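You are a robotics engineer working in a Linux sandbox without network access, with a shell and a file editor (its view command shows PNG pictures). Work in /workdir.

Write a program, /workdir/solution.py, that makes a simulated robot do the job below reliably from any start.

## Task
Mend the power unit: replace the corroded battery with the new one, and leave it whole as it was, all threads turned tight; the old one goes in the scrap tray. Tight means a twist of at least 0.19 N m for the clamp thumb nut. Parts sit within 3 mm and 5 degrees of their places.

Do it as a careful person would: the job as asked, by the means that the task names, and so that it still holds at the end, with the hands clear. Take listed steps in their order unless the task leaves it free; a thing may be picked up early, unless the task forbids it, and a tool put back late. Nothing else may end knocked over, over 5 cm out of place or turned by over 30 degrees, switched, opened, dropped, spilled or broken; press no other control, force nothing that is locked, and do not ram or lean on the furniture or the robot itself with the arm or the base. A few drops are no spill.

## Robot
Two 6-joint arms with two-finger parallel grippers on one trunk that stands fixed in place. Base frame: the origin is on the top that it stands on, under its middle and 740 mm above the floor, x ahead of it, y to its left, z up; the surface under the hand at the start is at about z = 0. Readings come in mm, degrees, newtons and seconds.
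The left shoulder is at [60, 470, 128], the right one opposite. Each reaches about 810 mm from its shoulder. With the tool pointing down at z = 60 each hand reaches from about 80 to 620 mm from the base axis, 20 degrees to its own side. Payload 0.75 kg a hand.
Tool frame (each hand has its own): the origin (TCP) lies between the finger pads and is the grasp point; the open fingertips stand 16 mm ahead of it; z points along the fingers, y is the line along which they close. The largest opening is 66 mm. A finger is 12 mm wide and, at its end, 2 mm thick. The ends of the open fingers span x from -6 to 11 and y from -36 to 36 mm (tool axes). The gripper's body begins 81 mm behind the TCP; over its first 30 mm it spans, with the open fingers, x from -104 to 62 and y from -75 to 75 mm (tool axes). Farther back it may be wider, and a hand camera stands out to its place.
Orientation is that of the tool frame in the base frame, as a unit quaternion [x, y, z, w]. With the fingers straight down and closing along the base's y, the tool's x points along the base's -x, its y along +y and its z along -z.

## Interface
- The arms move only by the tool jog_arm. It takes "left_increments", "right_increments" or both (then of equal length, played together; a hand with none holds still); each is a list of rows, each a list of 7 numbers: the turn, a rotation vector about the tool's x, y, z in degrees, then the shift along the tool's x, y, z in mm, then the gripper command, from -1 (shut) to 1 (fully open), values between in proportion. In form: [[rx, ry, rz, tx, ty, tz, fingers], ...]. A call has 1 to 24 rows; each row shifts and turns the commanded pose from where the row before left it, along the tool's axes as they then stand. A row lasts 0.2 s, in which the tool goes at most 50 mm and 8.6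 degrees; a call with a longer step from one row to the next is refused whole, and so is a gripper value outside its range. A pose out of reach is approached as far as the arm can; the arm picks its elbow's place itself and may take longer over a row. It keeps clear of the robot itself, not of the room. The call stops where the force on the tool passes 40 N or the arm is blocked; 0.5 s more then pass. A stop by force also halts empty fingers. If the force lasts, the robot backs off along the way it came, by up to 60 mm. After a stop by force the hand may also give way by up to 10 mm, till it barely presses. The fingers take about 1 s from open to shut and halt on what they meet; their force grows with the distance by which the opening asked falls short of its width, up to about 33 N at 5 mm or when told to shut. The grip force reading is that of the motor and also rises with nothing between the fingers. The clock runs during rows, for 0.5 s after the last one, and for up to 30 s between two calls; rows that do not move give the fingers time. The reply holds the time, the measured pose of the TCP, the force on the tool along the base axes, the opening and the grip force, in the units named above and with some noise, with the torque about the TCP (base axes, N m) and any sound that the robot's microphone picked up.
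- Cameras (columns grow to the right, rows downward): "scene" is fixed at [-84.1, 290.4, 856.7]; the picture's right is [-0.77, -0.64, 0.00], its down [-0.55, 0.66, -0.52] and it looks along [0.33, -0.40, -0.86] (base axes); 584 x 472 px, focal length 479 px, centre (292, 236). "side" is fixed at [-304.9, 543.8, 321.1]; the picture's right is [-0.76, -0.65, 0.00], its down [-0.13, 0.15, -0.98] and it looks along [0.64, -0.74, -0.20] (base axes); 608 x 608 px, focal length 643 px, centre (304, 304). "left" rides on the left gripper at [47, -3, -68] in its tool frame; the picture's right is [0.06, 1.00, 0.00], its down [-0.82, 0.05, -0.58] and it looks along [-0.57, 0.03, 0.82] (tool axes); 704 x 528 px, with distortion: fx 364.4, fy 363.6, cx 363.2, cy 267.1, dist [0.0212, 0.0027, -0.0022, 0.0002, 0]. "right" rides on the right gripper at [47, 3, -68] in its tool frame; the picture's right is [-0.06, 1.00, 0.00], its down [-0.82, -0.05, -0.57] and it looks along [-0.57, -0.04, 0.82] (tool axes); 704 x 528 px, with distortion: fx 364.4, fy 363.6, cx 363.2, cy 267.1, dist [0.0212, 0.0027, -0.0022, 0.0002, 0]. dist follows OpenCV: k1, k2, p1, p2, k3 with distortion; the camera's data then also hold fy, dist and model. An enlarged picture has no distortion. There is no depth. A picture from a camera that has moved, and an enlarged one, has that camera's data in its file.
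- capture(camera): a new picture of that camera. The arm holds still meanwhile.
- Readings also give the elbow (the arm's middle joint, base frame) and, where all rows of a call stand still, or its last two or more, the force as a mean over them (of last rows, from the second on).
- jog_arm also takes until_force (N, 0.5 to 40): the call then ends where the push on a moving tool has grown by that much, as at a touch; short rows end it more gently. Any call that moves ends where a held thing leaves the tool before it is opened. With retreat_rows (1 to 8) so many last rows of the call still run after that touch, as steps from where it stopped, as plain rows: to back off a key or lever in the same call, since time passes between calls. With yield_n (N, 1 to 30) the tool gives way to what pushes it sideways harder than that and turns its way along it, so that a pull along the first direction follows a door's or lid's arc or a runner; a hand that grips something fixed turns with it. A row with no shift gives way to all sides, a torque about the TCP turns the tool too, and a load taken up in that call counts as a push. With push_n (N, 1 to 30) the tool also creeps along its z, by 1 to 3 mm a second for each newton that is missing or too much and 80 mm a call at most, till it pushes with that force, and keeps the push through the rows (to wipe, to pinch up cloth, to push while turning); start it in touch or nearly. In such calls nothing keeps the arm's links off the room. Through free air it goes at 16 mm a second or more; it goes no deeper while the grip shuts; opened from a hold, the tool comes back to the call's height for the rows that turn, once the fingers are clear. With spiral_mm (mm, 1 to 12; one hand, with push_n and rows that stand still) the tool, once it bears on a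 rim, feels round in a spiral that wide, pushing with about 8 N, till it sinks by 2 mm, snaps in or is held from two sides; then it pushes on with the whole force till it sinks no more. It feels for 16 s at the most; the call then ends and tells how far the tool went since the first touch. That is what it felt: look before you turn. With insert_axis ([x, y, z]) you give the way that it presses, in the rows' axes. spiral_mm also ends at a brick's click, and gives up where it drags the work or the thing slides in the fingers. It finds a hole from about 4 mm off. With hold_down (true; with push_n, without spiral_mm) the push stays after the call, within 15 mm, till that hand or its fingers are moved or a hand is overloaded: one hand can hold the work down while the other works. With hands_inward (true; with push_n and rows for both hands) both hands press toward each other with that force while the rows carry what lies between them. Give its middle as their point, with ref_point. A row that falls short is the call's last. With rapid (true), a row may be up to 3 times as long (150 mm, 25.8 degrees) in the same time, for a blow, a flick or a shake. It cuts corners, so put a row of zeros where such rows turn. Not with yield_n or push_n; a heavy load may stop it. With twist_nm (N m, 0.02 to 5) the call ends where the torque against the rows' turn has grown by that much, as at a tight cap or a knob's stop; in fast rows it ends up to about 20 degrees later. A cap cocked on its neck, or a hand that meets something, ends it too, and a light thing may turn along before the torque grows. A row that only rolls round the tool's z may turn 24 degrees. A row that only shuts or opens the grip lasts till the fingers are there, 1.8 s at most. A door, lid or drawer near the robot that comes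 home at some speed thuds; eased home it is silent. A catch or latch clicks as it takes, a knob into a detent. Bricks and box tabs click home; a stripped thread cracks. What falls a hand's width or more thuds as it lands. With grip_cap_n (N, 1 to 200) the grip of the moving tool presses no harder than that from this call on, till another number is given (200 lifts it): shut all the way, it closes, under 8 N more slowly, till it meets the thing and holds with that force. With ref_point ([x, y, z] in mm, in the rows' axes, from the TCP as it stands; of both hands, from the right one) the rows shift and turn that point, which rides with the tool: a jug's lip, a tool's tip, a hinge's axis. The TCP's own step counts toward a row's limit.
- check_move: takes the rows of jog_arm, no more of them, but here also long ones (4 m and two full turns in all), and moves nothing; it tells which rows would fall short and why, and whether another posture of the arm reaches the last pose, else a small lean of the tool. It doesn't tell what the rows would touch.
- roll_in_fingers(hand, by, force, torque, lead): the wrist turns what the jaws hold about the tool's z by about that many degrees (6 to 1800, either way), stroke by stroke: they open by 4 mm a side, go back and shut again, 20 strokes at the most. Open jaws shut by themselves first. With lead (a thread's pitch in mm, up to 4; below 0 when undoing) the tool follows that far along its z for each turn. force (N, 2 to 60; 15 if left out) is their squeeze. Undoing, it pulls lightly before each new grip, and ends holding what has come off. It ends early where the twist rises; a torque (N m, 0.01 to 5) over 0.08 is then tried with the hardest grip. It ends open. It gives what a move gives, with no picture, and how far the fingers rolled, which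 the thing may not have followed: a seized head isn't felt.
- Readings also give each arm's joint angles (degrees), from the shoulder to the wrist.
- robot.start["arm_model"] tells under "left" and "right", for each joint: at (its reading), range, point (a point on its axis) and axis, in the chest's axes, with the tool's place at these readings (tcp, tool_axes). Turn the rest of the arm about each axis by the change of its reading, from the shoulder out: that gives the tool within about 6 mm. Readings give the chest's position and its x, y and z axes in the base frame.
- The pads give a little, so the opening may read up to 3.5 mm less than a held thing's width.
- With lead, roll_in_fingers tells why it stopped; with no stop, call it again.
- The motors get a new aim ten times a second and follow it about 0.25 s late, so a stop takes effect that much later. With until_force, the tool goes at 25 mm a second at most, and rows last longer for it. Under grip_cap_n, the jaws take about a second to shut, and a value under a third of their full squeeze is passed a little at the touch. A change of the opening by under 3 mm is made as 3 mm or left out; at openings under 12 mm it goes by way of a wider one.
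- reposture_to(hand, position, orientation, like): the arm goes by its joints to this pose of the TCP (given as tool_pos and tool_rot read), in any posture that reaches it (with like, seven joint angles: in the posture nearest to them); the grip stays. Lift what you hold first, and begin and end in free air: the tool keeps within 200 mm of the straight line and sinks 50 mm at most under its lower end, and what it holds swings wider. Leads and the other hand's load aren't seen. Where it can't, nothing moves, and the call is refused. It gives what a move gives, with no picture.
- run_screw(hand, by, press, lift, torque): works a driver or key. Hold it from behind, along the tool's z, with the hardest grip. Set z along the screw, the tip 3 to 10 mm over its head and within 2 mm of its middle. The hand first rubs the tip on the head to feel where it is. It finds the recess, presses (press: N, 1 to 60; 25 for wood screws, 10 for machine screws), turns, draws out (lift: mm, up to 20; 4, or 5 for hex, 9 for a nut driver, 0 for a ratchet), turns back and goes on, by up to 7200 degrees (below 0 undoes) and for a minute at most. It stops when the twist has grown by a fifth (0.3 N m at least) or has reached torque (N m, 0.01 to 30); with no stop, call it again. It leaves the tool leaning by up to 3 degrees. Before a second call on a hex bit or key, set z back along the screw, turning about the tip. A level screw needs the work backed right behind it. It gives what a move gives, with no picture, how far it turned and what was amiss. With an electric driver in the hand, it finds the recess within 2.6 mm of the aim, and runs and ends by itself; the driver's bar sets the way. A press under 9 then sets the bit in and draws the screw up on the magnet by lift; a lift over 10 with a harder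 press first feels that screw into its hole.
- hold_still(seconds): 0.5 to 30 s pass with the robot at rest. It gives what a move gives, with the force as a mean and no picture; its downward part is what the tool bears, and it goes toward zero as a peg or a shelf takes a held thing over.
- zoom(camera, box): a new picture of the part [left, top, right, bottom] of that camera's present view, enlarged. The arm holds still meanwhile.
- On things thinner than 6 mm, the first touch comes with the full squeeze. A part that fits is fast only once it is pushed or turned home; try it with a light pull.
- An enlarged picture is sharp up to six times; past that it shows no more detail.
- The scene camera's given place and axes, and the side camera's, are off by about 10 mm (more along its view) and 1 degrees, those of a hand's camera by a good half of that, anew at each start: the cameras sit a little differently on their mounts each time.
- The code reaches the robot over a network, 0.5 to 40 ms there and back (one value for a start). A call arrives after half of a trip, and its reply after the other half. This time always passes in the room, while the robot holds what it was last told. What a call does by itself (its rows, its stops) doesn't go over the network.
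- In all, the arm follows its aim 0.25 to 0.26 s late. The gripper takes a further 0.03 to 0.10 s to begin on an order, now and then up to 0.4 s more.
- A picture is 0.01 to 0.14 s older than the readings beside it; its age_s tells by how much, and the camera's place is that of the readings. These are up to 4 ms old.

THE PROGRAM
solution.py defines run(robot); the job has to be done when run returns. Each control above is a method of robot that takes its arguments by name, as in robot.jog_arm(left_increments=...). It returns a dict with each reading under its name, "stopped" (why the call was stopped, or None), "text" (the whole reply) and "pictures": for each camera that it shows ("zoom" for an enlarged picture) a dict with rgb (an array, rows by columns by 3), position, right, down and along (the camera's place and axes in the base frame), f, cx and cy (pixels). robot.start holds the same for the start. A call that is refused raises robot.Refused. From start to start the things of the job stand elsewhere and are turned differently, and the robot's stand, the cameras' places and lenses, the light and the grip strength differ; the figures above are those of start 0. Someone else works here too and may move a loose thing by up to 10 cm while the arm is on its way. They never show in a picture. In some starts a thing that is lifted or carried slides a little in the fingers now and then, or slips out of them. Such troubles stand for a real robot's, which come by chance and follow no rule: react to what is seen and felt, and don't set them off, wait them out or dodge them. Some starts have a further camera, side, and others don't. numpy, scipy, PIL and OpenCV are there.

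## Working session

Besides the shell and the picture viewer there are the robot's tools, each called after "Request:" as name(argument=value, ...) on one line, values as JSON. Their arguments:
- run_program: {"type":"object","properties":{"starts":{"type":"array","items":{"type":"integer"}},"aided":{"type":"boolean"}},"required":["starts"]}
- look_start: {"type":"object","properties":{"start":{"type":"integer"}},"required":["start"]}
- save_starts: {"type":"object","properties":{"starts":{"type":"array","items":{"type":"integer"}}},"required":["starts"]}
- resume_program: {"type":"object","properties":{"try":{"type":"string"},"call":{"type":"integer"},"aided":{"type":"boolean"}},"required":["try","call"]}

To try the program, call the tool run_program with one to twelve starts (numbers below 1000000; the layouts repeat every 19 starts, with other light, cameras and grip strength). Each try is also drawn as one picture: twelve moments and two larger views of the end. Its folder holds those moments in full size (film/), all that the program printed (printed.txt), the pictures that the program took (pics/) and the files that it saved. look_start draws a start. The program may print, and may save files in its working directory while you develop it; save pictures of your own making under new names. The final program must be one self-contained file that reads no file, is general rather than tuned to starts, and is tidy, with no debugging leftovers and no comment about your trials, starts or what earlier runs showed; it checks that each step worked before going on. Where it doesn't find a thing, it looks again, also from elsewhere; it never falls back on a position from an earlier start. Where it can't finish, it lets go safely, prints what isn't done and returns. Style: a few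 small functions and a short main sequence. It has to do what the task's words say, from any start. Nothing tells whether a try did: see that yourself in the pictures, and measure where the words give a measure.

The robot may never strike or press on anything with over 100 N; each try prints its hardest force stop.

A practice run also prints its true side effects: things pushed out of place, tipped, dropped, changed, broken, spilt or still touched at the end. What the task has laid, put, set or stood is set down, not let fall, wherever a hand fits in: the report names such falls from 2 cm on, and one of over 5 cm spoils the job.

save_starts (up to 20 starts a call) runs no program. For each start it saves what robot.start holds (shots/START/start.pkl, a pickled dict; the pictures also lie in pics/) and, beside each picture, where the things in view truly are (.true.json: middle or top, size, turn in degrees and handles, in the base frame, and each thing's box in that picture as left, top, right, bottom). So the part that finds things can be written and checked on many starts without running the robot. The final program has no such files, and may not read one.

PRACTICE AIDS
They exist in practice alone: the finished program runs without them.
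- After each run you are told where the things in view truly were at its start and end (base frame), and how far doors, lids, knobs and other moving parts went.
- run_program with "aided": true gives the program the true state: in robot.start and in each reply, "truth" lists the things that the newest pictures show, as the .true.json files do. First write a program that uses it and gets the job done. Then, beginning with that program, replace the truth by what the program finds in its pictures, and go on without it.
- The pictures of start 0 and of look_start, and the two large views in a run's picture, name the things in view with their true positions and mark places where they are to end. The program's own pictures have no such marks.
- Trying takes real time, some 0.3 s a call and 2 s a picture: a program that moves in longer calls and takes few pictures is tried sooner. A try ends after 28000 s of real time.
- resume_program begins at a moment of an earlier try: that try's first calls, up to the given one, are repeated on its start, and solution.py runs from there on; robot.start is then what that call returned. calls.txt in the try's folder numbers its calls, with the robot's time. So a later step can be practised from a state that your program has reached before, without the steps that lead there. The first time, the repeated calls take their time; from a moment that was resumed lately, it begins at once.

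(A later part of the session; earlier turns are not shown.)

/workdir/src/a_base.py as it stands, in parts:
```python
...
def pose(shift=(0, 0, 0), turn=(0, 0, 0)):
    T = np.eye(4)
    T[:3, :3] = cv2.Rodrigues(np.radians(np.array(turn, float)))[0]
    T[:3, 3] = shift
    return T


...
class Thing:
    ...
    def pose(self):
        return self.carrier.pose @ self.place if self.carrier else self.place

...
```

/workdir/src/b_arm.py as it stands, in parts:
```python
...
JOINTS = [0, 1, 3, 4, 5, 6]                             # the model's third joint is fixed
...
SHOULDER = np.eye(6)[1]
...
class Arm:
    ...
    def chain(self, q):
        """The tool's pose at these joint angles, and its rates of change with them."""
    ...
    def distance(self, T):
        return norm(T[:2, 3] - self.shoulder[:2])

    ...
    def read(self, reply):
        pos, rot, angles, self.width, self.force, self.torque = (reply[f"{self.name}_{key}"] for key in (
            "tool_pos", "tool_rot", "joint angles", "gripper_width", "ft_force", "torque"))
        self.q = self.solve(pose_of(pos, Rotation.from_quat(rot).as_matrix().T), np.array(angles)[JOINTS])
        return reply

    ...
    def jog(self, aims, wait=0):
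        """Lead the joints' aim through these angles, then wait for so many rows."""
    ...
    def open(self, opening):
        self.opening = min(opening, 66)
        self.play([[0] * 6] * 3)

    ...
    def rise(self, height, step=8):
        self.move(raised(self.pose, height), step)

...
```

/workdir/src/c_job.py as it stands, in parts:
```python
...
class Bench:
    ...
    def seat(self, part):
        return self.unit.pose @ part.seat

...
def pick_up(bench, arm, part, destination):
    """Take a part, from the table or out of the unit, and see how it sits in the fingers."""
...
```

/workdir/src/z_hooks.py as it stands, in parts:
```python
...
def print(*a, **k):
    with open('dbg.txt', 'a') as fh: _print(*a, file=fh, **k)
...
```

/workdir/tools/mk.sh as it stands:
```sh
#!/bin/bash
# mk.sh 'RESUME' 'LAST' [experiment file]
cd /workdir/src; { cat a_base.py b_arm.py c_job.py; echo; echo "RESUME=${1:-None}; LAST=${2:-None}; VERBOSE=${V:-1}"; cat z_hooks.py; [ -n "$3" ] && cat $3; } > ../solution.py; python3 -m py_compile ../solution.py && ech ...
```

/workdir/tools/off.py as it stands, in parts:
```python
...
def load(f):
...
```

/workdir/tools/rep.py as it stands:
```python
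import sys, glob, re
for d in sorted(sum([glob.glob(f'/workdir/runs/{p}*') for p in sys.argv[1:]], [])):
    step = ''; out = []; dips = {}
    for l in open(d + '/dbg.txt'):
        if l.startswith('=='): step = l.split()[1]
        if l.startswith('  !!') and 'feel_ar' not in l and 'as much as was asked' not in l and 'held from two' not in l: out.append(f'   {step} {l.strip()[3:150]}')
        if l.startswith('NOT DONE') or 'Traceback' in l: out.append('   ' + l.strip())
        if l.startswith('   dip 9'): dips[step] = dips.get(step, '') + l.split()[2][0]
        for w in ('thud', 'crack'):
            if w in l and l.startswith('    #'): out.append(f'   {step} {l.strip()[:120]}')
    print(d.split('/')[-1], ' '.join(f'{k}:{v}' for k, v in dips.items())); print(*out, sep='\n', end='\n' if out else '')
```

Request:
run_program(starts=[38,39,41,43,44,47,51,52,55,56])

```text
start 38: the program ran to its end; ended at 1098 s after 722 calls; force stops 0; side effects: none; picture: runs/064_start38/film.png
truly, at the start (base frame, mm): new battery middle [218.0, 176.0, 28.0], turned 94.0 degrees; battery clamp bar middle [213.0, -80.0, 64.0], turned -90.0 degrees; clamp thumb nut middle [213.0, -12.0, 75.0], turned -90.0 degrees; clamp thumb nut middle [213.0, -148.0, 75.0], turned -90.0 degrees; battery connector middle [242.0, -80.0, 72.0], turned -90.0 degrees; corroded battery middle [213.0, -80.0, 35.0], turned -90.0 degrees; scrap tray top [251.0, -340.0, 4.0], turned -90.0 degrees; lock power unit middle [241.0, -50.0, 39.0], turned -90.0 degrees; leaflet middle [501.0, -3.0, 133.0], turned -98.0 degrees; scrap tray middle [251.0, -340.0, 15.0], turned -90.0 degrees
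truly, at the end (base frame, mm): new battery middle [213.0, -80.0, 34.0], turned -90.0 degrees; battery clamp bar middle [213.0, -80.0, 64.0], turned -90.0 degrees; clamp thumb nut middle [213.0, -12.0, 75.0], turned -144.0 degrees; clamp thumb nut middle [213.0, -148.0, 75.0], turned 10.0 degrees; battery connector middle [242.0, -80.0, 72.0], turned -90.0 degrees; corroded battery middle [251.0, -339.0, 32.0], turned -90.0 degrees; scrap tray top [251.0, -340.0, 4.0], turned -90.0 degrees; scrap tray middle [251.0, -340.0, 15.0], turned -90.0 degrees; terminal block middle [586.0, 530.0, 8.0], turned -83.0 degrees; sealed screw tub middle [646.0, 430.0, 32.0], turned -86.0 degrees

start 39: the program ran to its end; ended at 1120 s after 744 calls; force stops 0; side effects: none; picture: runs/064_start39/film.png
truly, at the start (base frame, mm): new battery middle [435.0, 88.0, 28.0], turned 110.0 degrees; battery clamp bar middle [263.0, -80.0, 64.0], turned -90.0 degrees; clamp thumb nut middle [263.0, -12.0, 75.0], turned -90.0 degrees; clamp thumb nut middle [263.0, -148.0, 75.0], turned -90.0 degrees; battery connector middle [292.0, -80.0, 72.0], turned -90.0 degrees; corroded battery middle [263.0, -80.0, 35.0], turned -90.0 degrees; scrap tray top [301.0, -340.0, 4.0], turned -90.0 degrees; lock power unit middle [291.0, -50.0, 39.0], turned -90.0 degrees; scrap tray middle [301.0, -340.0, 15.0], turned -90.0 degrees; leaflet middle [643.0, -8.0, 133.0], turned -89.0 degrees
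truly, at the end (base frame, mm): new battery middle [263.0, -80.0, 34.0], turned -90.0 degrees; battery clamp bar middle [263.0, -80.0, 64.0], turned -90.0 degrees; clamp thumb nut middle [262.0, -13.0, 75.0], turned -168.0 degrees; clamp thumb nut middle [263.0, -149.0, 75.0], turned 9.0 degrees; battery connector middle [292.0, -81.0, 72.0], turned -90.0 degrees; corroded battery middle [304.0, -337.0, 32.0], turned 90.0 degrees; scrap tray top [301.0, -340.0, 4.0], turned -90.0 degrees; scrap tray middle [301.0, -340.0, 15.0], turned -90.0 degrees

start 41: the program ran to its end; ended at 1113 s after 736 calls; force stops 0; side effects: none; picture: runs/064_start41/film.png
truly, at the start (base frame, mm): new battery middle [385.0, 121.0, 28.0], turned -28.0 degrees; battery clamp bar middle [263.0, -130.0, 64.0], turned -90.0 degrees; clamp thumb nut middle [263.0, -62.0, 75.0], turned -90.0 degrees; clamp thumb nut middle [263.0, -198.0, 75.0], turned -90.0 degrees; battery connector middle [292.0, -130.0, 72.0], turned -90.0 degrees; corroded battery middle [263.0, -130.0, 35.0], turned -90.0 degrees; scrap tray top [301.0, -390.0, 4.0], turned -90.0 degrees; lock power unit middle [291.0, -100.0, 39.0], turned -90.0 degrees; scrap tray middle [301.0, -390.0, 15.0], turned -90.0 degrees; leaflet middle [586.0, -113.0, 133.0], turned -100.0 degrees; product box middle [696.0, -620.0, 30.0], turned -93.0 degrees
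truly, at the end (base frame, mm): new battery middle [262.0, -130.0, 34.0], turned -91.0 degrees; battery clamp bar middle [262.0, -130.0, 64.0], turned -91.0 degrees; clamp thumb nut middle [262.0, -62.0, 75.0], turned 12.0 degrees; clamp thumb nut middle [262.0, -198.0, 75.0], turned 20.0 degrees; battery connector middle [291.0, -130.0, 72.0], turned -90.0 degrees; corroded battery middle [303.0, -391.0, 32.0], turned 90.0 degrees; scrap tray top [301.0, -390.0, 4.0], turned -90.0 degrees; scrap tray middle [301.0, -390.0, 15.0], turned -90.0 degrees; terminal block middle [636.0, 480.0, 8.0], turned -83.0 degrees

start 43: the program ran to its end; ended at 1157 s after 778 calls; force stops 0; side effects: none; picture: runs/064_start43/film.png
truly, at the start (base frame, mm): new battery middle [202.0, 155.0, 28.0], turned -169.0 degrees; battery clamp bar middle [213.0, -80.0, 64.0], turned -90.0 degrees; clamp thumb nut middle [213.0, -12.0, 75.0], turned -90.0 degrees; clamp thumb nut middle [213.0, -148.0, 75.0], turned -90.0 degrees; battery connector middle [242.0, -80.0, 72.0], turned -90.0 degrees; corroded battery middle [213.0, -80.0, 35.0], turned -90.0 degrees; scrap tray top [251.0, -340.0, 4.0], turned -90.0 degrees; lock power unit middle [241.0, -50.0, 39.0], turned -90.0 degrees; leaflet middle [593.0, 23.0, 133.0], turned -84.0 degrees; scrap tray middle [251.0, -340.0, 15.0], turned -90.0 degrees
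truly, at the end (base frame, mm): new battery middle [213.0, -80.0, 34.0], turned -90.0 degrees; battery clamp bar middle [213.0, -79.0, 64.0], turned -90.0 degrees; clamp thumb nut middle [213.0, -12.0, 75.0], turned -131.0 degrees; clamp thumb nut middle [212.0, -148.0, 75.0], turned 9.0 degrees; battery connector middle [242.0, -80.0, 72.0], turned -91.0 degrees; corroded battery middle [252.0, -340.0, 32.0], turned -90.0 degrees; scrap tray top [251.0, -340.0, 4.0], turned -90.0 degrees; scrap tray middle [251.0, -340.0, 15.0], turned -90.0 degrees; terminal block middle [586.0, 530.0, 8.0], turned -83.0 degrees

start 44: the program ran to its end; ended at 1118 s after 743 calls; force stops 0; side effects: none; picture: runs/064_start44/film.png
truly, at the start (base frame, mm): new battery middle [333.0, 220.0, 28.0], turned -152.0 degrees; battery clamp bar middle [263.0, -130.0, 64.0], turned -90.0 degrees; clamp thumb nut middle [263.0, -62.0, 75.0], turned -90.0 degrees; clamp thumb nut middle [263.0, -198.0, 75.0], turned -90.0 degrees; battery connector middle [292.0, -130.0, 72.0], turned -90.0 degrees; corroded battery middle [263.0, -130.0, 35.0], turned -90.0 degrees; scrap tray top [301.0, -390.0, 4.0], turned -90.0 degrees; lock power unit middle [291.0, -100.0, 39.0], turned -90.0 degrees; scrap tray middle [301.0, -390.0, 15.0], turned -90.0 degrees; leaflet middle [584.0, -224.0, 133.0], turned -76.0 degrees
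truly, at the end (base frame, mm): new battery middle [262.0, -131.0, 34.0], turned -90.0 degrees; battery clamp bar middle [263.0, -130.0, 64.0], turned -90.0 degrees; clamp thumb nut middle [263.0, -62.0, 75.0], turned 34.0 degrees; clamp thumb nut middle [262.0, -198.0, 75.0], turned 26.0 degrees; battery connector middle [292.0, -130.0, 72.0], turned -90.0 degrees; corroded battery middle [302.0, -388.0, 32.0], turned 90.0 degrees; scrap tray top [301.0, -390.0, 4.0], turned -90.0 degrees; scrap tray middle [301.0, -390.0, 15.0], turned -90.0 degrees; leaflet middle [584.0, -224.0, 133.0], turned -76.0 degrees

start 47: the program ran to its end; ended at 1078 s after 729 calls; force stops 0; side effects: none; picture: runs/064_start47/film.png
truly, at the start (base frame, mm): new battery middle [351.0, 178.0, 28.0], turned 91.0 degrees; battery clamp bar middle [263.0, -130.0, 64.0], turned -90.0 degrees; clamp thumb nut middle [263.0, -62.0, 75.0], turned -90.0 degrees; clamp thumb nut middle [263.0, -198.0, 75.0], turned -90.0 degrees; battery connector middle [292.0, -130.0, 72.0], turned -90.0 degrees; corroded battery middle [263.0, -130.0, 35.0], turned -90.0 degrees; scrap tray top [301.0, -390.0, 4.0], turned -90.0 degrees; terminal block middle [636.0, 480.0, 8.0], turned -83.0 degrees; scrap tray middle [301.0, -390.0, 15.0], turned -90.0 degrees; sealed screw tub middle [696.0, 380.0, 32.0], turned -86.0 degrees; lock power unit middle [291.0, -100.0, 39.0], turned -90.0 degrees
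truly, at the end (base frame, mm): new battery middle [263.0, -130.0, 34.0], turned -90.0 degrees; battery clamp bar middle [263.0, -129.0, 64.0], turned -90.0 degrees; clamp thumb nut middle [263.0, -62.0, 75.0], turned 20.0 degrees; clamp thumb nut middle [262.0, -198.0, 75.0], turned 19.0 degrees; battery connector middle [292.0, -130.0, 72.0], turned -90.0 degrees; corroded battery middle [302.0, -391.0, 32.0], turned -90.0 degrees; scrap tray top [301.0, -390.0, 4.0], turned -90.0 degrees; scrap tray middle [301.0, -390.0, 15.0], turned -90.0 degrees

start 51: the program ran to its end; ended at 1236 s after 840 calls; force stops 0; side effects: none; picture: runs/064_start51/film.png
truly, at the start (base frame, mm): new battery middle [314.0, 183.0, 28.0], turned 135.0 degrees; battery clamp bar middle [263.0, -80.0, 64.0], turned -90.0 degrees; clamp thumb nut middle [263.0, -12.0, 75.0], turned -90.0 degrees; clamp thumb nut middle [263.0, -148.0, 75.0], turned -90.0 degrees; battery connector middle [292.0, -80.0, 72.0], turned -90.0 degrees; corroded battery middle [263.0, -80.0, 35.0], turned -90.0 degrees; scrap tray top [301.0, -340.0, 4.0], turned -90.0 degrees; lock power unit middle [291.0, -50.0, 39.0], turned -90.0 degrees; scrap tray middle [301.0, -340.0, 15.0], turned -90.0 degrees; leaflet middle [640.0, 18.0, 133.0], turned -97.0 degrees
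truly, at the end (base frame, mm): new battery middle [261.0, -80.0, 34.0], turned -91.0 degrees; battery clamp bar middle [261.0, -80.0, 64.0], turned -91.0 degrees; clamp thumb nut middle [262.0, -12.0, 75.0], turned -154.0 degrees; clamp thumb nut middle [260.0, -148.0, 75.0], turned 13.0 degrees; battery connector middle [290.0, -81.0, 72.0], turned -91.0 degrees; corroded battery middle [301.0, -337.0, 32.0], turned -89.0 degrees; scrap tray middle [301.0, -340.0, 15.0], turned -90.0 degrees

start 52: the program ran to its end; ended at 1149 s after 776 calls; force stops 0; side effects: none; picture: runs/064_start52/film.png
truly, at the start (base frame, mm): new battery middle [394.0, 125.0, 28.0], turned -9.0 degrees; battery clamp bar middle [263.0, -130.0, 64.0], turned -90.0 degrees; clamp thumb nut middle [263.0, -62.0, 75.0], turned -90.0 degrees; clamp thumb nut middle [263.0, -198.0, 75.0], turned -90.0 degrees; battery connector middle [292.0, -130.0, 72.0], turned -90.0 degrees; corroded battery middle [263.0, -130.0, 35.0], turned -90.0 degrees; scrap tray top [301.0, -390.0, 4.0], turned -90.0 degrees; lock power unit middle [291.0, -100.0, 39.0], turned -90.0 degrees; scrap tray middle [301.0, -390.0, 15.0], turned -90.0 degrees; leaflet middle [591.0, -236.0, 133.0], turned -75.0 degrees
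truly, at the end (base frame, mm): new battery middle [263.0, -130.0, 34.0], turned -90.0 degrees; battery clamp bar middle [262.0, -130.0, 64.0], turned -90.0 degrees; clamp thumb nut middle [262.0, -63.0, 75.0], turned 5.0 degrees; clamp thumb nut middle [263.0, -199.0, 75.0], turned 20.0 degrees; battery connector middle [292.0, -131.0, 72.0], turned -90.0 degrees; corroded battery middle [304.0, -391.0, 32.0], turned -90.0 degrees; scrap tray top [301.0, -390.0, 4.0], turned -90.0 degrees; scrap tray middle [301.0, -390.0, 15.0], turned -90.0 degrees; leaflet middle [591.0, -236.0, 133.0], turned -75.0 degrees; terminal block middle [636.0, 480.0, 8.0], turned -83.0 degrees

start 55: the program ran to its end; ended at 1203 s after 775 calls; force stops 0; side effects: none; picture: runs/064_start55/film.png
truly, at the start (base frame, mm): new battery middle [419.0, 191.0, 28.0], turned 157.0 degrees; battery clamp bar middle [263.0, -30.0, 64.0], turned -90.0 degrees; clamp thumb nut middle [263.0, 38.0, 75.0], turned -90.0 degrees; clamp thumb nut middle [263.0, -98.0, 75.0], turned -90.0 degrees; battery connector middle [292.0, -30.0, 72.0], turned -90.0 degrees; corroded battery middle [263.0, -30.0, 35.0], turned -90.0 degrees; scrap tray top [301.0, -290.0, 4.0], turned -90.0 degrees; lock power unit middle [291.0, 0.0, 39.0], turned -90.0 degrees; scrap tray middle [301.0, -290.0, 15.0], turned -90.0 degrees; leaflet middle [576.0, -97.0, 133.0], turned -90.0 degrees
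truly, at the end (base frame, mm): new battery middle [263.0, -29.0, 34.0], turned -90.0 degrees; battery clamp bar middle [262.0, -30.0, 64.0], turned -91.0 degrees; clamp thumb nut middle [263.0, 38.0, 75.0], turned 25.0 degrees; clamp thumb nut middle [262.0, -98.0, 75.0], turned 5.0 degrees; battery connector middle [292.0, -30.0, 72.0], turned -90.0 degrees; corroded battery middle [306.0, -290.0, 32.0], turned 90.0 degrees; scrap tray top [301.0, -290.0, 4.0], turned -90.0 degrees; scrap tray middle [301.0, -290.0, 15.0], turned -90.0 degrees

start 56: the program ran to its end; ended at 1191 s after 796 calls; force stops 0; side effects: none; picture: runs/064_start56/film.png
truly, at the start (base frame, mm): new battery middle [204.0, 162.0, 28.0], turned -125.0 degrees; battery clamp bar middle [213.0, -80.0, 64.0], turned -90.0 degrees; clamp thumb nut middle [213.0, -12.0, 75.0], turned -90.0 degrees; clamp thumb nut middle [213.0, -148.0, 75.0], turned -90.0 degrees; battery connector middle [242.0, -80.0, 72.0], turned -90.0 degrees; corroded battery middle [213.0, -80.0, 35.0], turned -90.0 degrees; scrap tray top [251.0, -340.0, 4.0], turned -90.0 degrees; leaflet middle [491.0, 61.0, 133.0], turned -84.0 degrees; lock power unit middle [241.0, -50.0, 39.0], turned -90.0 degrees; scrap tray middle [251.0, -340.0, 15.0], turned -90.0 degrees; product box middle [646.0, -570.0, 30.0], turned -93.0 degrees
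truly, at the end (base frame, mm): new battery middle [212.0, -80.0, 34.0], turned -90.0 degrees; battery clamp bar middle [212.0, -80.0, 64.0], turned -90.0 degrees; clamp thumb nut middle [212.0, -12.0, 75.0], turned -147.0 degrees; clamp thumb nut middle [212.0, -148.0, 75.0], turned -172.0 degrees; battery connector middle [242.0, -80.0, 72.0], turned -91.0 degrees; corroded battery middle [252.0, -337.0, 32.0], turned -90.0 degrees; scrap tray top [251.0, -340.0, 4.0], turned -90.0 degrees; scrap tray middle [251.0, -340.0, 15.0], turned -90.0 degrees; terminal block middle [586.0, 530.0, 8.0], turned -83.0 degrees
```

```bash
cd /workdir; python3 tools/rep.py 064; sed -n '/== T0/,/== CONN/p' runs/064_start43/dbg.txt | cut -c1-150; cat runs/064_start43/printed.txt
```

```text
064_start38 NEW:F BAR:F NUT1:T NUT0:F CONN:F
064_start39 NEW:F BAR:F NUT1:T NUT0:F CONN:T
   old #333 the old battery is not where it was thought to be < look look glance set_down carry scrap persist
064_start41 NEW:F BAR:F NUT1:T NUT0:T CONN:T
064_start43 NEW:F BAR:T NUT1:T NUT0:F CONN:TT
064_start44 NEW:T BAR:T NUT1:T NUT0:T CONN:F
064_start47 NEW:F BAR:F NUT1:T NUT0:F CONN:T
   BAR #386 the part has slipped out of the fingers < play jog move rise pick_up put_in persist
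064_start51 NEW:F BAR:TF NUT1:T NUT0:F CONN:TT
   old #336 the old battery is not where it was thought to be < look look glance set_down carry scrap persist
064_start52 NEW:F BAR:F NUT1:T NUT0:T CONN:T
   NEW #344 stopped in row 8 (right hand): the arm was blocked; the commanded pose is now the measured one < play jog move travel line_up insert put_in
064_start55 NEW:F BAR:F NUT1:F NUT0:F CONN:F
064_start56 NEW:F BAR:F NUT1:T NUT0:T CONN:TT
== T0 call 570 t 909.6 cpu 37
  L070 #574 power uni q0.89 d [ 0.2 -0.   0.2  0.2 -0.2 -0.2] at [212.1 -83.2   0.3   0.3  -0.1  -0.1] 
  L071 #579 power uni q0.93 d [-0.1 -0.2 -0.1 -0.2 -0.   0.2] at [212.  -83.4   0.1   0.1  -0.1   0.1] 
    tw #604 37 [ 211.  -152.2   90. ] 23.0 0.13 [] []
    tw #605 45 [ 210.9 -152.1   90. ] 23.0 0.12 [] []
    tw #606 53 [ 210.9 -151.9   90. ] 23.0 0.14 [] []
    tw #607 60 [ 211.  -151.8   90. ] 22.7 0.24 [] []
    tw #608 59 [ 211.  -151.8   90. ] 22.7 -0.15 [] []
== T1 call 610 t 951.9 cpu 38
  L072 #613 power uni q0.78 d [-0.1 -0.3 -0.6  0.2  0.2  0.1] at [211.8 -83.6  -0.5   0.3   0.1   0.1] 
  L073 #617 power uni q0.84 d [-0.1  0.2  0.1 -0.1 -0.  -0.1] at [211.7 -83.4  -0.4   0.1   0.1   0. ] 
    tw #641 3 [211.6 -15.6  88.2] 23.4 0.13 [] []
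    tw #644 29 [211.2 -15.8  88.3] 23.0 0.17 [] []
    tw #645 35 [211.1 -15.8  88.3] 23.0 0.2 [] []
    tw #646 41 [211.1 -15.8  88.2] 23.0 0.2 [] []
    tw #647 46 [211.  -15.8  88.2] 22.7 0.19 [] []
    tw #648 52 [211.  -15.7  88.2] 22.7 0.26 [] []
    tw #649 56 [211.  -15.7  88.2] 22.7 0.19 [] []
    tw #650 62 [211.  -15.7  88.2] 22.7 0.33 [] []
== T2 call 653 t 992.7 cpu 39
  L074 #656 power uni q0.90 d [ 0.6 -0.4  0.5  0.  -0.1 -0.1] at [212.3 -83.8   0.2   0.2   0.   -0.1] 
  L075 #662 power uni q0.93 d [-0.3  0.5  0.1  0.  -0.1  0.1] at [212.  -83.3   0.3   0.2  -0.1   0. ] 
    tw #673 -153 [ 211.3 -152.1   89.9] 23.0 0.34 [] []
== T3 call 676 t 1022.6 cpu 39
  L076 #679 power uni q0.80 d [-0.3 -0.2 -0.9 -0.   0.2  0. ] at [211.7 -83.5  -0.6   0.2   0.1   0.1] 
  L077 #685 power uni q0.81 d [-0.2 -0.   0.4 -0.1 -0.   0. ] at [211.6 -83.5  -0.2   0.1   0.1   0.1] 
    tw #692 -153 [212.4 -14.9  90.1] 22.7 0.28 [] []
    tw #693 -150 [212.4 -14.9  90.1] 22.7 0.33 [] []
== CONN call 696 t 1050.0 cpu 40
```

```bash
cd /workdir; cat > tools/tq.py <<'E'
import sys, glob, pickle, numpy as np
np.set_printoptions(precision=2, suppress=True, linewidth=220)
def ld(f):
    out = []
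    with open(f, 'rb') as fh:
        while True:
            try: out.append(pickle.load(fh))
            except EOFError: return out
for d in sorted(sum([glob.glob(f'/workdir/runs/{p}*') for p in sys.argv[1:]], [])):
    st = {l.split()[1]: int(l.split()[3]) for l in open(d + '/dbg.txt') if l.startswith('==')}
    if 'CONN' not in st or 'T0' not in st: continue
    L = ld(d + '/log.pkl'); res = {}; free = {}; air = {}
    for n, k, kw, r in L:
        if k != 'jog_arm': continue
        h = 'left' if 'left_increments' in kw else 'right'; rows = np.array(kw[h + '_increments'])
        if abs(rows[:, [0, 1, 3, 4, 5]]).max() > 0 or rows[0, 2] <= 1.5: continue
        tq = r[h + '_torque'][2]
        if r[h + '_gripper_width'] > 28: air.setdefault(h, []).append(tq); continue
        step = max((v, s) for s, v in st.items() if v < n)[1]
        if step[0] == 'T': res.setdefault(step, []).append(tq); free.setdefault(h, []).append(tq) if step in ('T0', 'T1') else None
    print(d.split('/')[-1], 'air', {h: '%.2f±%.2f' % (np.mean(v), np.std(v)) for h, v in air.items()}, 'run', {h: '%.2f' % np.median(v) for h, v in free.items()}, *[np.array(v[-3:]) for s, v in sorted(res.items()) if s != 'T0'])
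E
python3 tools/tq.py 060 062 064
```

```text
060_start1 air {'right': '0.01±0.02'} run {'right': '0.06'} [0.18 0.25 0.33] [0.33] [0.1  0.31 0.35]
060_start10 air {'right': '-0.00±0.03'} run {'right': '0.06'} [0.28 0.31 0.4 ] [0.14 0.13 0.49] [0.18 0.11 0.37]
060_start12 air {'right': '0.01±0.03', 'left': '0.01±0.02'} run {'right': '0.04', 'left': '0.10'} [0.3  0.31 0.33] [0.45] [0.44]
060_start15 air {'right': '-0.01±0.02'} run {'right': '0.07'} [0.27 0.28 0.35] [0.12 0.27 0.33] [0.42]
060_start16 air {'right': '-0.01±0.02', 'left': '0.00±0.02'} run {'right': '0.04', 'left': '0.09'} [0.28 0.29 0.35] [0.18 0.09 0.38] [0.13 0.34]
060_start3 air {'right': '0.00±0.02'} run {'right': '0.07'} [0.09 0.29 0.36] [0.14 0.4 ] [0.41]
062_start21 air {'right': '-0.01±0.02'} run {'right': '0.06'} [0.25 0.3  0.34] [0.07 0.31 0.39] [0.03 0.35]
062_start23 air {'right': '0.02±0.02', 'left': '0.01±0.01'} run {'right': '0.04', 'left': '0.07'} [0.3  0.32 0.36] [0.44] [0.11 0.33]
062_start26 air {'right': '-0.01±0.02'} run {'right': '0.06'} [0.25 0.26 0.38] [0.17 0.18 0.39] [0.47]
062_start27 air {'right': '0.01±0.02', 'left': '0.01±0.02'} run {'right': '0.04', 'left': '0.09'} [0.04 0.31 0.33] [0.46] [0.49]
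062_start30 air {'right': '-0.01±0.03'} run {'right': '0.06'} [0.22 0.29 0.39] [0.34] [0.27 0.4 ]
062_start31 air {'right': '0.01±0.02', 'left': '-0.00±0.02'} run {'right': '0.04', 'left': '0.08'} [0.22 0.28 0.38] [0.36] [0.33]
062_start35 air {'right': '0.00±0.01', 'left': '-0.00±0.02'} run {'right': '0.04', 'left': '0.09'} [0.27 0.32 0.35] [0.15 0.23 0.36] [0.18 0.38]
062_start36 air {'right': '-0.00±0.02', 'left': '-0.00±0.02'} run {'right': '0.04', 'left': '0.10'} [0.26 0.31 0.33] [0.2  0.06 0.38] [0.4]
064_start38 air {'right': '-0.00±0.02'} run {'right': '0.07'} [0.21 0.29 0.34] [0.47] [0.07 0.24 0.34]
064_start39 air {'right': '0.01±0.02'} run {'right': '0.07'} [0.14 0.23 0.36] [0.48] [0.45]
064_start41 air {'right': '0.00±0.01'} run {'right': '0.06'} [0.03 0.29 0.37] [0.09 0.39] [0.23 0.2  0.48]
064_start43 air {'right': '0.02±0.02'} run {'right': '0.06'} [0.26 0.19 0.33] [0.34] [0.28 0.33]
064_start44 air {'right': '-0.00±0.02'} run {'right': '0.05'} [0.17 0.05 0.38] [0.25 0.3  0.44] [0.19 0.33]
064_start47 air {'right': '-0.00±0.01'} run {'right': '0.04'} [0.22 0.28 0.33] [0.18 0.16 0.33] [0.32 0.33]
064_start51 air {'right': '0.01±0.02'} run {'right': '0.06'} [0.27 0.31 0.38] [0.36] [0.12 0.3  0.37]
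064_start52 air {'right': '0.01±0.03'} run {'right': '0.05'} [0.24 0.27 0.34] [0.11 0.33] [0.4]
064_start55 air {'right': '0.00±0.01', 'left': '-0.02±0.02'} run {'right': '0.03', 'left': '0.10'} [0.28 0.28 0.36] [0.52] [0.45]
064_start56 air {'right': '0.00±0.02'} run {'right': '0.07'} [0.24 0.28 0.33] [0.46] [0.04 0.31 0.36]
```

```bash
cd /workdir; sed -n '/== BAR/,/== NUT1/p' runs/064_start51/dbg.txt | cut -c1-190 | head -24; cat tools/lg.py; python3 tools/lg.py 064_start51 380 389
```

```text
== BAR call 396 t 644.1 cpu 31
  L050 #401 clamp bar q0.91 d [ 1.1  2.9  6.4  0.  -0.1  0.3] at [ 108.8 -148.7    6.4    0.1   -0.1   88.1] 
  L051 #405 clamp bar q0.94 d [-1.  -4.3 -3.4 -0.6  0.  -0.2] at [ 113.1 -149.8    3.    -0.4   -0.6   87.9] 
   hold right 16.8 [ 0.  -0.  19.4]
  L052 #412 clamp bar q0.89 d [-0.1  0.3 -2.7  1.2  0.1  0.1] at [ 112.7 -148.4   14.9    0.6    0.    88. ] 
  L053 #416 clamp bar q0.85 d [ 0.   1.8 -1.2 -0.1  0.1  0. ] at [258.1 -78.7  99.3   0.4   0.1  -1.5] 
  L054 #416 power uni q0.80 d [ 0.2 -0.2  0.  -0.   0.3  0.1] at [261.5 -83.   -0.1   0.1   0.1  -2. ] 
  L055 #421 power uni q0.83 d [ 0.2  0.1 -0.1 -0.  -0.  -0. ] at [261.6 -82.9  -0.1   0.1   0.1  -2. ] 
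   settle right 13 [ 0.7  0.2  0.4  0.3 -0.1 -0.1] [-0.2  1.  -0.4 -0.4  0.1 -0.2] [0.1 1.  0.5 0.1 0.2 0.1]
   dip 9 True [ 1.   0.2 17.7  0.2 -0.1 -0.1] 
   lower [ 1.   0.1 17.6  0.3 -0.2 -0.1] F [-0.9, -0.5, 16.1]
  L056 #441 clamp bar q0.86 d [ 0.   0.8 -0.1 -0.1  0.  -0.1] at [261.7 -82.7 102.   -0.2   0.   -2.2] 
  L057 #441 power uni q0.82 d [-0.3 -0.   0.2 -0.1  0.   0.1] at [261.4 -82.9   0.    0.    0.1  -1.9] 
  L058 #444 power uni q0.82 d [ 0.3  0.1  0.   0.1 -0.   0.1] at [261.7 -82.9   0.    0.2   0.1  -1.9] 
   settle right 11 [-0.1  0.1  0.4  0.1  0.1  0.1] [-0.   0.8 -0.2 -0.5 -0.1  0.1] [0.1 1.  0.3 0.1 0.1 0.1]
   dip 9 False [-0.2 -0.7 14.4 -0.3  0.3 -0. ] 
   lower [ 0.5 -0.2 -0.7  0.1  0.2 -0.2] F [-2.5, -1.4, 17.7]
   let go clamp bar [ 0.5 -0.1 -0.7  0.1  0.2 -0.2]
  L059 #471 power uni q0.86 d [-0.2  0.2 -0.2  0.1 -0.1 -0.1] at [261.5 -82.7  -0.2   0.3  -0.   -2. ] 
  L060 #471 clamp bar q1.00 d [-0.3 -0.2  0.7  0.   0.   0. ] at [261.9 -83.3  59.1   0.3   0.3  -2. ] 
== NUT1 call 471 t 733.8 cpu 34
import sys, pickle, numpy as np
def load(f):
    out = []
    with open(f, 'rb') as fh:
        while True:
            try: out.append(pickle.load(fh))
            except EOFError: return out
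run, a, b = sys.argv[1], int(sys.argv[2]), int(sys.argv[3]); key = sys.argv[4] if len(sys.argv) > 4 else 'zzz'
for n, k, kw, r in load(f'/workdir/runs/{run}/log.pkl'):
    if a <= n <= b:
        h = 'left' if 'left_increments' in kw or kw.get('hand') == 'left' else 'right'
        rows = kw.get(h + '_increments', [[0]*7])
        print(n, k[:3], h[0], r.get('time'), len(rows), np.round(np.sum(rows, 0)[:6], 1).tolist(), round(rows[-1][6], 2), '->', r[h + '_tool_pos'], 'w', r[h + '_gripper_width'], r[h + '_grasp_force'], 'F', r[h + '_ft_force'], 'T', r[h+'_torque'][2], (r['stopped'] or '')[:60], [(t['centre'], t['tilt']) for t in r.get('truth', []) if key in t['name']])
380 jog r 629.4 4 [-0.4, 0.1, 0.1, 1.5, 2.0, 2.6] -1.0 -> [258.8, -74.7, 66.6] w 42.8 32.9 F [2.3, 1.9, -5.1] T 0.0  []
381 jog r 630.7 4 [0.2, 0.1, 0.0, 1.0, -1.6, 0.3] -1.0 -> [260.0, -74.8, 66.6] w 42.8 32.4 F [0.3, 3.1, -4.8] T -0.01  []
382 jog r 632.0 4 [0.0, 0.4, -0.5, 0.2, 2.5, 0.3] -1.0 -> [260.0, -75.1, 66.3] w 42.8 32.6 F [1.3, 1.5, -4.9] T -0.02  []
383 jog r 632.7 1 [0.1, -0.3, 0.1, -2.2, -1.8, -1.6] -1.0 -> [260.0, -75.3, 66.2] w 42.8 32.3 F [-0.8, -0.4, -7.6] T 0.01  []
384 jog r 634.2 5 [-1.0, 1.8, 0.0, 2.6, 1.4, 15.5] -1.0 -> [259.4, -76.5, 58.1] w 42.8 33.0 F [-2.2, -2.8, -3.4] T 0.02  []
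385 jog r 635.0 1 [-0.1, -0.5, -0.1, 1.0, 2.0, 2.6] -1.0 -> [259.7, -76.0, 56.6] w 42.8 33.2 F [0.7, 1.4, -2.9] T -0.05  []
386 jog r 635.7 1 [-0.0, 0.0, -0.0, 0.1, 0.0, 2.0] -1.0 -> [260.1, -75.8, 55.6] w 42.8 32.8 F [0.9, 0.3, -2.6] T -0.05  []
387 jog r 636.4 1 [-0.0, 0.0, -0.0, 0.1, 0.0, 2.0] -1.0 -> [260.0, -75.9, 54.0] w 42.8 32.8 F [0.6, -1.0, -3.2] T -0.02  []
388 jog r 637.1 1 [-0.0, 0.0, -0.0, 0.1, 0.0, 2.0] -1.0 -> [260.0, -75.3, 52.3] w 42.8 32.3 F [0.3, 1.8, -2.1] T 0.0  []
389 jog r 637.8 1 [-0.0, 0.0, -0.0, 0.1, 0.0, 2.0] -1.0 -> [260.2, -75.8, 50.5] w 42.8 32.9 F [1.3, 1.4, -3.3] T -0.02  []
```

```bash
cd /workdir; sed -n '/== NEW/,/== BAR/p' runs/064_start55/dbg.txt | cut -c1-190 | head -24; python3 tools/lg.py 064_start55 341 346
```

```text
== NEW call 357 t 605.3 cpu 28
  L042 #360 new batte q0.72 d [ 0.   0.7 -0.3  0.3 -1.5  0.1] at [159.4  69.6  -0.3   0.3  -1.5   0.6] 
  L043 #367 new batte q0.69 d [ 0.  -0.1 -0.1 -0.1  0.   0. ] at [159.5  69.5  -0.4   0.2  -1.5   0.7] 
   hold right 42.6 [ 0.   0.5 46.9]
  L044 #377 new batte q0.63 d [ 0.5 -0.4  0.4 -0.6 -0.3  0.3] at [158.5  66.9   6.7  -1.   -1.3   0.7] 
  L045 #381 new batte q0.70 d [-0.4  0.1 -0.1 -0.   0.5  0. ] at [256.9 -28.5  48.4   0.5   0.4   0.7] 
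  L046 #381 power uni q0.84 d [-0.2 -0.   0.3 -0.   0.2 -0. ] at [256.4 -29.5   0.5   0.1   0.2   0.7] 
  L047 #387 power uni q0.78 d [ 0.1  0.1 -0.3  0.1 -0.1  0.1] at [256.5 -29.5   0.3   0.2   0.    0.8] 
   dip 9 False [-0.3 -0.3  7.9 -0.4  0.2 -0. ] 
   lower [ 0.5  1.1 -0.8  0.5 -0.2  0.1] F [-1.9, -3.6, 14.6]
   let go new battery [ 0.7  1.5 -0.8  0.5 -0.2  0.1]
  L048 #403 power uni q0.81 d [-0.1  0.  -0.3 -0.   0.  -0.1] at [256.4 -29.4  -0.    0.2   0.    0.7] 
  L049 #403 new batte q0.65 d [-0.3 -0.6 -0.7 -0.5 -0.  -0.4] at [256.9 -28.6   5.8   0.3  -0.2   0.6] 
== BAR call 403 t 664.5 cpu 30
341 jog r 579.2 24 [-0.7, -0.8, 98.9, 74.5, -102.3, 0.2] -1.0 -> [281.5, -169.0, 139.4] w 42.6 32.6 F [3.5, 4.9, -5.1] T 0.04  []
342 jog r 584.4 23 [-1.5, -0.6, 82.0, -89.5, -61.4, -7.9] -1.0 -> [301.6, -285.5, 146.6] w 42.6 33.1 F [3.5, 4.0, -5.1] T 0.05  []
343 jog r 586.1 6 [1.7, -2.0, 0.1, -3.9, 1.8, 67.5] -1.0 -> [303.1, -286.6, 87.9] w 42.6 32.8 F [1.1, 0.2, -3.9] T -0.02  []
345 jog r 589.2 11 [-0.2, -0.5, -0.4, -0.1, 0.5, 29.3] -1.0 -> [305.9, -286.3, 59.1] w 42.6 33.2 F [0.1, 0.2, -3.8] T 0.0  []
346 jog r 589.9 1 [0.1, 0.0, 0.3, -1.0, -0.9, 0.8] -1.0 -> [304.9, -287.2, 58.2] w 42.6 33.0 F [2.4, 0.8, -2.7] T 0.02  []
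```

```bash
cd /workdir; sed -n '/== BAR/,/== NUT1/p' runs/064_start47/dbg.txt | cut -c1-190 | head -12; python3 tools/lg.py 064_start47 383 387; sed -n '/== NEW/,/== BAR/p' runs/064_start52/dbg.txt | cut -c1-190 | head -12; python3 tools/lg.py 064_start52 340 347; grep -h -B2 -A3 "slipped" runs/062_start30/dbg.txt | cut -c1-170
```

```text
== BAR call 370 t 595.6 cpu 30
  L050 #375 clamp bar q0.85 d [ 0.4  0.3  0.3 -1.4  0.   0.1] at [ 130.3 -199.     0.3   -1.4    0.     0.5] 
  L051 #380 clamp bar q0.84 d [-0.3 -0.1  0.6 -0.   0.  -0. ] at [ 130.1 -199.1    0.9   -1.5    0.1    0.5] 
   hold right 16.7 [ 0.  -0.5 19.3]
    #386 jog_arm  ['stopped in row 6 (right hand): the held thing left the tool; the commanded pose is now the measured one']
  !! #386 the part has slipped out of the fingers < play jog move rise pick_up put_in persist
Trouble: the part has slipped out of the fingers
   spot [ 129.9 -200.8] [ 129.9 -200.8   -3. ] 0.91
  L052 #392 clamp bar q1.00 d [-0.7  0.4 -0.2 -0.3  0.2  0.5] at [ 129.3 -200.4   -0.2   -0.3    0.2   -2.5] 
  L053 #396 clamp bar q0.89 d [ 0.1 -1.4  1.1 -1.1 -0.   0. ] at [ 129.4 -201.8    0.9   -1.3    0.3   -2.4] 
  L054 #400 clamp bar q0.93 d [-0.2  0.1 -0.1  0.1 -0.   0. ] at [ 129.1 -201.7    0.7   -1.2    0.2   -2.4] 
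   hold right 16.7 [ 0.  -0.5 19.7]
383 jog r 613.9 1 [0.0, 0.6, -0.1, -0.4, -1.3, 2.4] 0.15 -> [130.0, -198.5, 20.0] w 37.8 0.2 F [0.3, -1.2, -0.3] T -0.02  []
384 jog r 615.4 3 [0.0, 0.0, 0.0, 0.0, 0.0, 0.0] -1.0 -> [130.2, -198.3, 20.1] w 16.7 33.4 F [-0.5, -1.4, 0.0] T -0.01  []
385 jog r 616.9 5 [0.1, -0.9, 0.0, -2.7, -0.2, -10.7] -1.0 -> [130.4, -199.4, 23.7] w 16.7 32.9 F [-0.9, -0.2, -3.4] T 0.01  []
386 jog r 618.9 6 [-0.3, 0.4, -0.1, 1.3, 0.3, -8.6] -1.0 -> [130.3, -199.6, 32.4] w 0.0 25.9 F [-0.7, -1.3, 0.0] T -0.04 stopped in row 6 (right hand): the held thing left the tool; []
387 jog r 620.6 3 [0.0, 0.0, 0.0, 0.0, 0.0, 0.0] 0.33 -> [130.4, -199.5, 32.5] w 44.5 0.1 F [0.4, -1.7, -0.2] T -0.02  []
== NEW call 327 t 540.8 cpu 27
  L042 #330 new batte q0.75 d [ 1.9  1.9 -1.1 -0.4 -1.3  0.1] at [183.1  62.4  -1.1  -0.4  -1.3   0.1] 
  L043 #334 new batte q0.86 d [ 0.  -0.4  0.6 -0.3  0.1  0.1] at [183.1  62.   -0.5  -0.7  -1.2   0.2] 
   hold right 42.8 [ 0.   0.1 47.2]
  L044 #342 new batte q0.79 d [ 0.3  0.7 -0.6  0.5  0.1 -0.1] at [182.1  57.7   2.1  -1.6  -0.9   0.2] 
    #344 jog_arm  ['stopped in row 8 (right hand): the arm was blocked; the commanded pose is now the measured one']
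  !! #344 stopped in row 8 (right hand): the arm was blocked; the commanded pose is now the measured one < play jog move travel line_up insert put_in
Trouble: stopped in row 8 (right hand): the arm was blocked; the commanded pose is now the measured one
   place new battery [-87.1 172.4   0. ] 0.0 s
  L045 #346 new batte q0.79 d [ 0.2 -0.  -0.  -0.  -0.2 -0. ] at [174.6  41.2  30.1  -0.5   0.8  -0.8] 
   lower [-1.8  3.3 -0.8  1.7 -0.4  0.2] F [-0.4, 2.9, 13.6]
   let go new battery [-88.5 177.2  -7.5   1.8  -0.4   0.2]
340 jog r 559.7 5 [0.2, -0.6, -0.0, -0.6, -0.0, -12.1] -1.0 -> [180.2, 58.3, 47.1] w 42.8 32.3 F [-0.9, -4.5, -6.9] T -0.01  []
341 jog r 561.5 6 [-0.0, 0.5, -0.0, 1.6, 0.4, -6.1] -1.0 -> [179.7, 55.9, 49.3] w 42.8 32.1 F [-1.0, -4.4, -8.0] T 0.01  []
343 jog r 563.8 8 [-0.6, 1.7, -0.6, 5.3, 1.3, -75.8] -1.0 -> [179.2, 55.8, 137.0] w 42.8 32.5 F [-1.8, -10.5, -8.4] T 0.01  []
344 jog r 565.9 24 [-0.3, -2.4, 0.9, 122.7, -49.4, -5.6] -1.0 -> [185.8, 32.2, 76.1] w 42.8 33.1 F [-1.2, -7.9, -6.8] T 0.03 stopped in row 8 (right hand): the arm was blocked; the comm []
345 jog r 568.6 11 [0.5, -10.6, 1.3, -4.6, 12.8, -21.4] -1.0 -> [173.5, 38.5, 77.4] w 42.8 32.6 F [2.4, 10.6, -5.3] T -0.01  []
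347 jog r 571.4 10 [0.5, 1.3, -0.2, 2.7, -7.3, 39.8] -1.0 -> [177.1, 37.7, 58.8] w 42.8 32.3 F [1.1, 2.8, -3.9] T -0.07  []
   hold right 16.8 [ 0.   0.3 18.2]
    #408 jog_arm  ['stopped in row 1 (right hand): the held thing left the tool; the commanded pose is now the measured one']
  !! #408 the part has slipped out of the fingers < play jog move rise pick_up put_in persist
Trouble: the part has slipped out of the fingers
   spot [  69.7 -179. ] [  79.7 -179.    -0. ] 0.9
  L054 #413 clamp bar q1.00 d [-1.5  0.1 -0.  -0.   0.   0.1] at [  78.2 -178.9   -0.    -0.     0.     0.1] [  76 -179    5]y-90t0
  L055 #417 clamp bar q0.94 d [ 1.  -0.5  2.5 -1.4  0.   0.1] at [  79.2 -179.4    2.5   -1.4    0.1    0.2] [  76 -179    5]y-90t0
```

```bash
cd /workdir; cat > /tmp/j.py <<'E'
exec(open('/workdir/tools/off.py').read())
run,a,b=sys.argv[1],int(sys.argv[2]),int(sys.argv[3])
prev=None
for n,k,kw,r in ld(f'runs/{run}/log.pkl'):
    if a<=n<=b:
        h = 'left' if 'left_increments' in kw else 'right'
        print(n,r['time'],r[h+'_tool_pos'],np.array(r[h+'_joint angles'])[JOINTS],r[h+'_ft_force'],r[h+'_torque'])
        if n in map(int,sys.argv[4:]): print(np.array(kw[h+'_increments'])[:10,:6])
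E
python3 /tmp/j.py 064_start52 338 347 343 344; python3 /tmp/j.py 064_start55 374 380; grep -n "#34[2-5]" runs/064_start52/dbg.txt | cut -c1-250; sed -n '343,346p' runs/064_start52/calls.txt | cut -c1-200
```

```text
338 556.7 [180.7, 60.0, 46.2] [ 77.5  44.8  55.5  -0.8  81.3 -14.1] [-0.8, -2.2, 0.0] [0.05, -0.06, 0.01]
339 558.2 [180.5, 59.7, 46.0] [ 77.5  44.8  55.4  -0.8  81.4 -14.1] [-0.3, -2.3, 3.1] [-0.12, -0.12, -0.04]
340 559.7 [180.2, 58.3, 47.1] [ 77.5  44.8  55.2  -0.8  82.  -14.1] [-0.9, -4.5, -6.9] [0.12, -0.01, -0.01]
341 561.5 [179.7, 55.9, 49.3] [ 77.5  44.8  54.8  -0.9  83.3 -14.1] [-1.0, -4.4, -8.0] [0.12, -0.01, 0.01]
343 563.8 [179.2, 55.8, 137.0] [ 77.6  45.2  37.2  -0.9 101.3 -14.7] [-1.8, -10.5, -8.4] [0.09, -0.01, 0.01]
[[ -0.2   0.2  -0.3   1.5   0.3 -16.3]
 [  0.   -0.   -0.1   1.    0.3 -18.6]
 [  0.   -0.   -0.1   1.    0.3 -18.6]
 [ -0.4   1.5  -0.1   0.6   0.1  -3.7]
 [  0.   -0.   -0.1   1.1   0.2 -18.6]
 [  0.    0.    0.    0.    0.    0. ]
 [  0.    0.    0.    0.    0.    0. ]
 [  0.    0.    0.    0.    0.    0. ]]
344 565.9 [185.8, 32.2, 76.1] [ 76.2  45.   49.9  -0.8  95.3 -16. ] [-1.2, -7.9, -6.8] [0.11, -0.06, 0.03]
[[ 0.  -0.2  0.   3.8 -1.4 -1. ]
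 [ 0.  -0.2  0.   3.8 -1.4 -1. ]
 [ 0.  -0.2  0.   3.8 -1.4 -1. ]
 [ 0.  -0.2  0.   3.8 -1.4 -1. ]
 [ 0.  -0.1  0.   3.8 -1.4 -1. ]
 [ 0.  -0.2  0.   3.8 -1.4 -1. ]
 [-0.  -0.1  0.   4.3 -1.7  0.1]
 [-0.  -0.1  0.   4.3 -1.7  0.1]
 [-0.  -0.1  0.   4.3 -1.7  0.1]
 [-0.  -0.1  0.   4.3 -1.7  0.1]]
345 568.6 [173.5, 38.5, 77.4] [ 76.9  38.3  61.3   1.3  82.6 -14. ] [2.4, 10.6, -5.3] [-0.18, 0.04, -0.01]
347 571.4 [177.1, 37.7, 58.8] [ 76.6  38.2  64.9   1.   77.9 -14.3] [1.1, 2.8, -3.9] [-0.16, 0.04, -0.07]
374 629.2 [162.0, 73.2, 48.2] [ 79.4  43.8  56.9  -0.2  77.2 -12.4] [0.0, 2.2, -0.5] [-0.11, 0.13, -0.03]
375 630.7 [161.5, 72.6, 50.3] [ 79.4  43.8  56.4   0.   78.  -12.4] [-0.9, -6.1, -8.1] [0.13, -0.02, 0.03]
376 632.4 [161.1, 71.5, 54.9] [ 79.4  43.8  55.6   0.   79.4 -12.4] [-0.8, -4.4, -8.1] [0.14, -0.02, -0.02]
378 634.9 [160.2, 72.3, 138.2] [ 79.5  43.8  39.6   0.   95.8 -12.6] [-2.0, -11.2, -7.8] [0.19, 0.03, 0.02]
379 639.6 [256.9, -28.1, 137.6] [ 65.2  25.2  71.8   2.   81.7 -27.1] [3.5, 7.7, -3.7] [-0.13, 0.01, 0.02]
380 641.4 [261.0, -26.2, 96.6] [ 64.9  26.7  77.5   1.8  73.5 -27.2] [0.7, 1.6, -3.1] [-0.1, 0.08, -0.02]
111:  L044 #342 new batte q0.79 d [ 0.3  0.7 -0.6  0.5  0.1 -0.1] at [182.1  57.7   2.1  -1.6  -0.9   0.2] 
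112:    #344 jog_arm  ['stopped in row 8 (right hand): the arm was blocked; the commanded pose is now the measured one']
113:  !! #344 stopped in row 8 (right hand): the arm was blocked; the commanded pose is now the measured one < play jog move travel line_up insert put_in
343 563.8 s jog_arm
344 565.9 s jog_arm
345 568.6 s jog_arm
346 568.7 s capture
```

```bash
cd /workdir; cat > src/x6.py <<'E'
def experiment(bench):
    part = bench.new; arm = bench.arms[0]
    pick_up(bench, arm, part, bench.seat(part))
    arm.rise(95 + 48 - arm.pose[2, 3], step=20)
    def tau():
        T, rates = arm.chain(arm.q + arm.offset); return (rates[:3].T @ np.array(arm.force)) * 180 / np.pi / 1000 + rates[3:].T @ np.array(arm.torque)
    for k in range(14):
        print(k, 'aim', arm.aim[1:3].round(2).tolist(), 'q', arm.q[1:3].round(2).tolist(), arm.pose[:3, 3], round(arm.distance(arm.pose)), tau().round(2).tolist())
        try: arm.jog([arm.aim - SHOULDER * 0.6], wait=2)
        except Trouble: break
E
tools/mk.sh '("064_start52","NEW")' None x6.py
```

```text
built
```

Request:
resume_program(try="064_start52", call=327, aided=true)

```text
start 52: the program ran to its end; ended at 576 s after 28 calls; force stops 0; side effects: pu new is still touched; picture: runs/065_start52/film.png
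truly, at the start (base frame, mm): new battery middle [394.0, 125.0, 28.0], turned -9.0 degrees; battery clamp bar middle [263.0, -130.0, 64.0], turned -90.0 degrees; clamp thumb nut middle [263.0, -62.0, 75.0], turned -90.0 degrees; clamp thumb nut middle [263.0, -198.0, 75.0], turned -90.0 degrees; battery connector middle [292.0, -130.0, 72.0], turned -90.0 degrees; corroded battery middle [263.0, -130.0, 35.0], turned -90.0 degrees; scrap tray top [301.0, -390.0, 4.0], turned -90.0 degrees; lock power unit middle [291.0, -100.0, 39.0], turned -90.0 degrees; scrap tray middle [301.0, -390.0, 15.0], turned -90.0 degrees; leaflet middle [591.0, -236.0, 133.0], turned -75.0 degrees
truly, at the end (base frame, mm): new battery middle [174.0, 61.0, 167.0], turned -89.0 degrees; battery clamp bar middle [136.0, -198.0, 5.0], turned -90.0 degrees; clamp thumb nut middle [176.0, -38.0, 6.0], turned -122.0 degrees; clamp thumb nut middle [206.0, -257.0, 6.0], turned -82.0 degrees; battery connector middle [176.0, -126.0, 13.0], turned -90.0 degrees; corroded battery middle [304.0, -391.0, 32.0], turned -90.0 degrees; scrap tray top [301.0, -390.0, 4.0], turned -90.0 degrees; lock power unit middle [291.0, -100.0, 39.0], turned -90.0 degrees; terminal block middle [636.0, 480.0, 8.0], turned -83.0 degrees
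```

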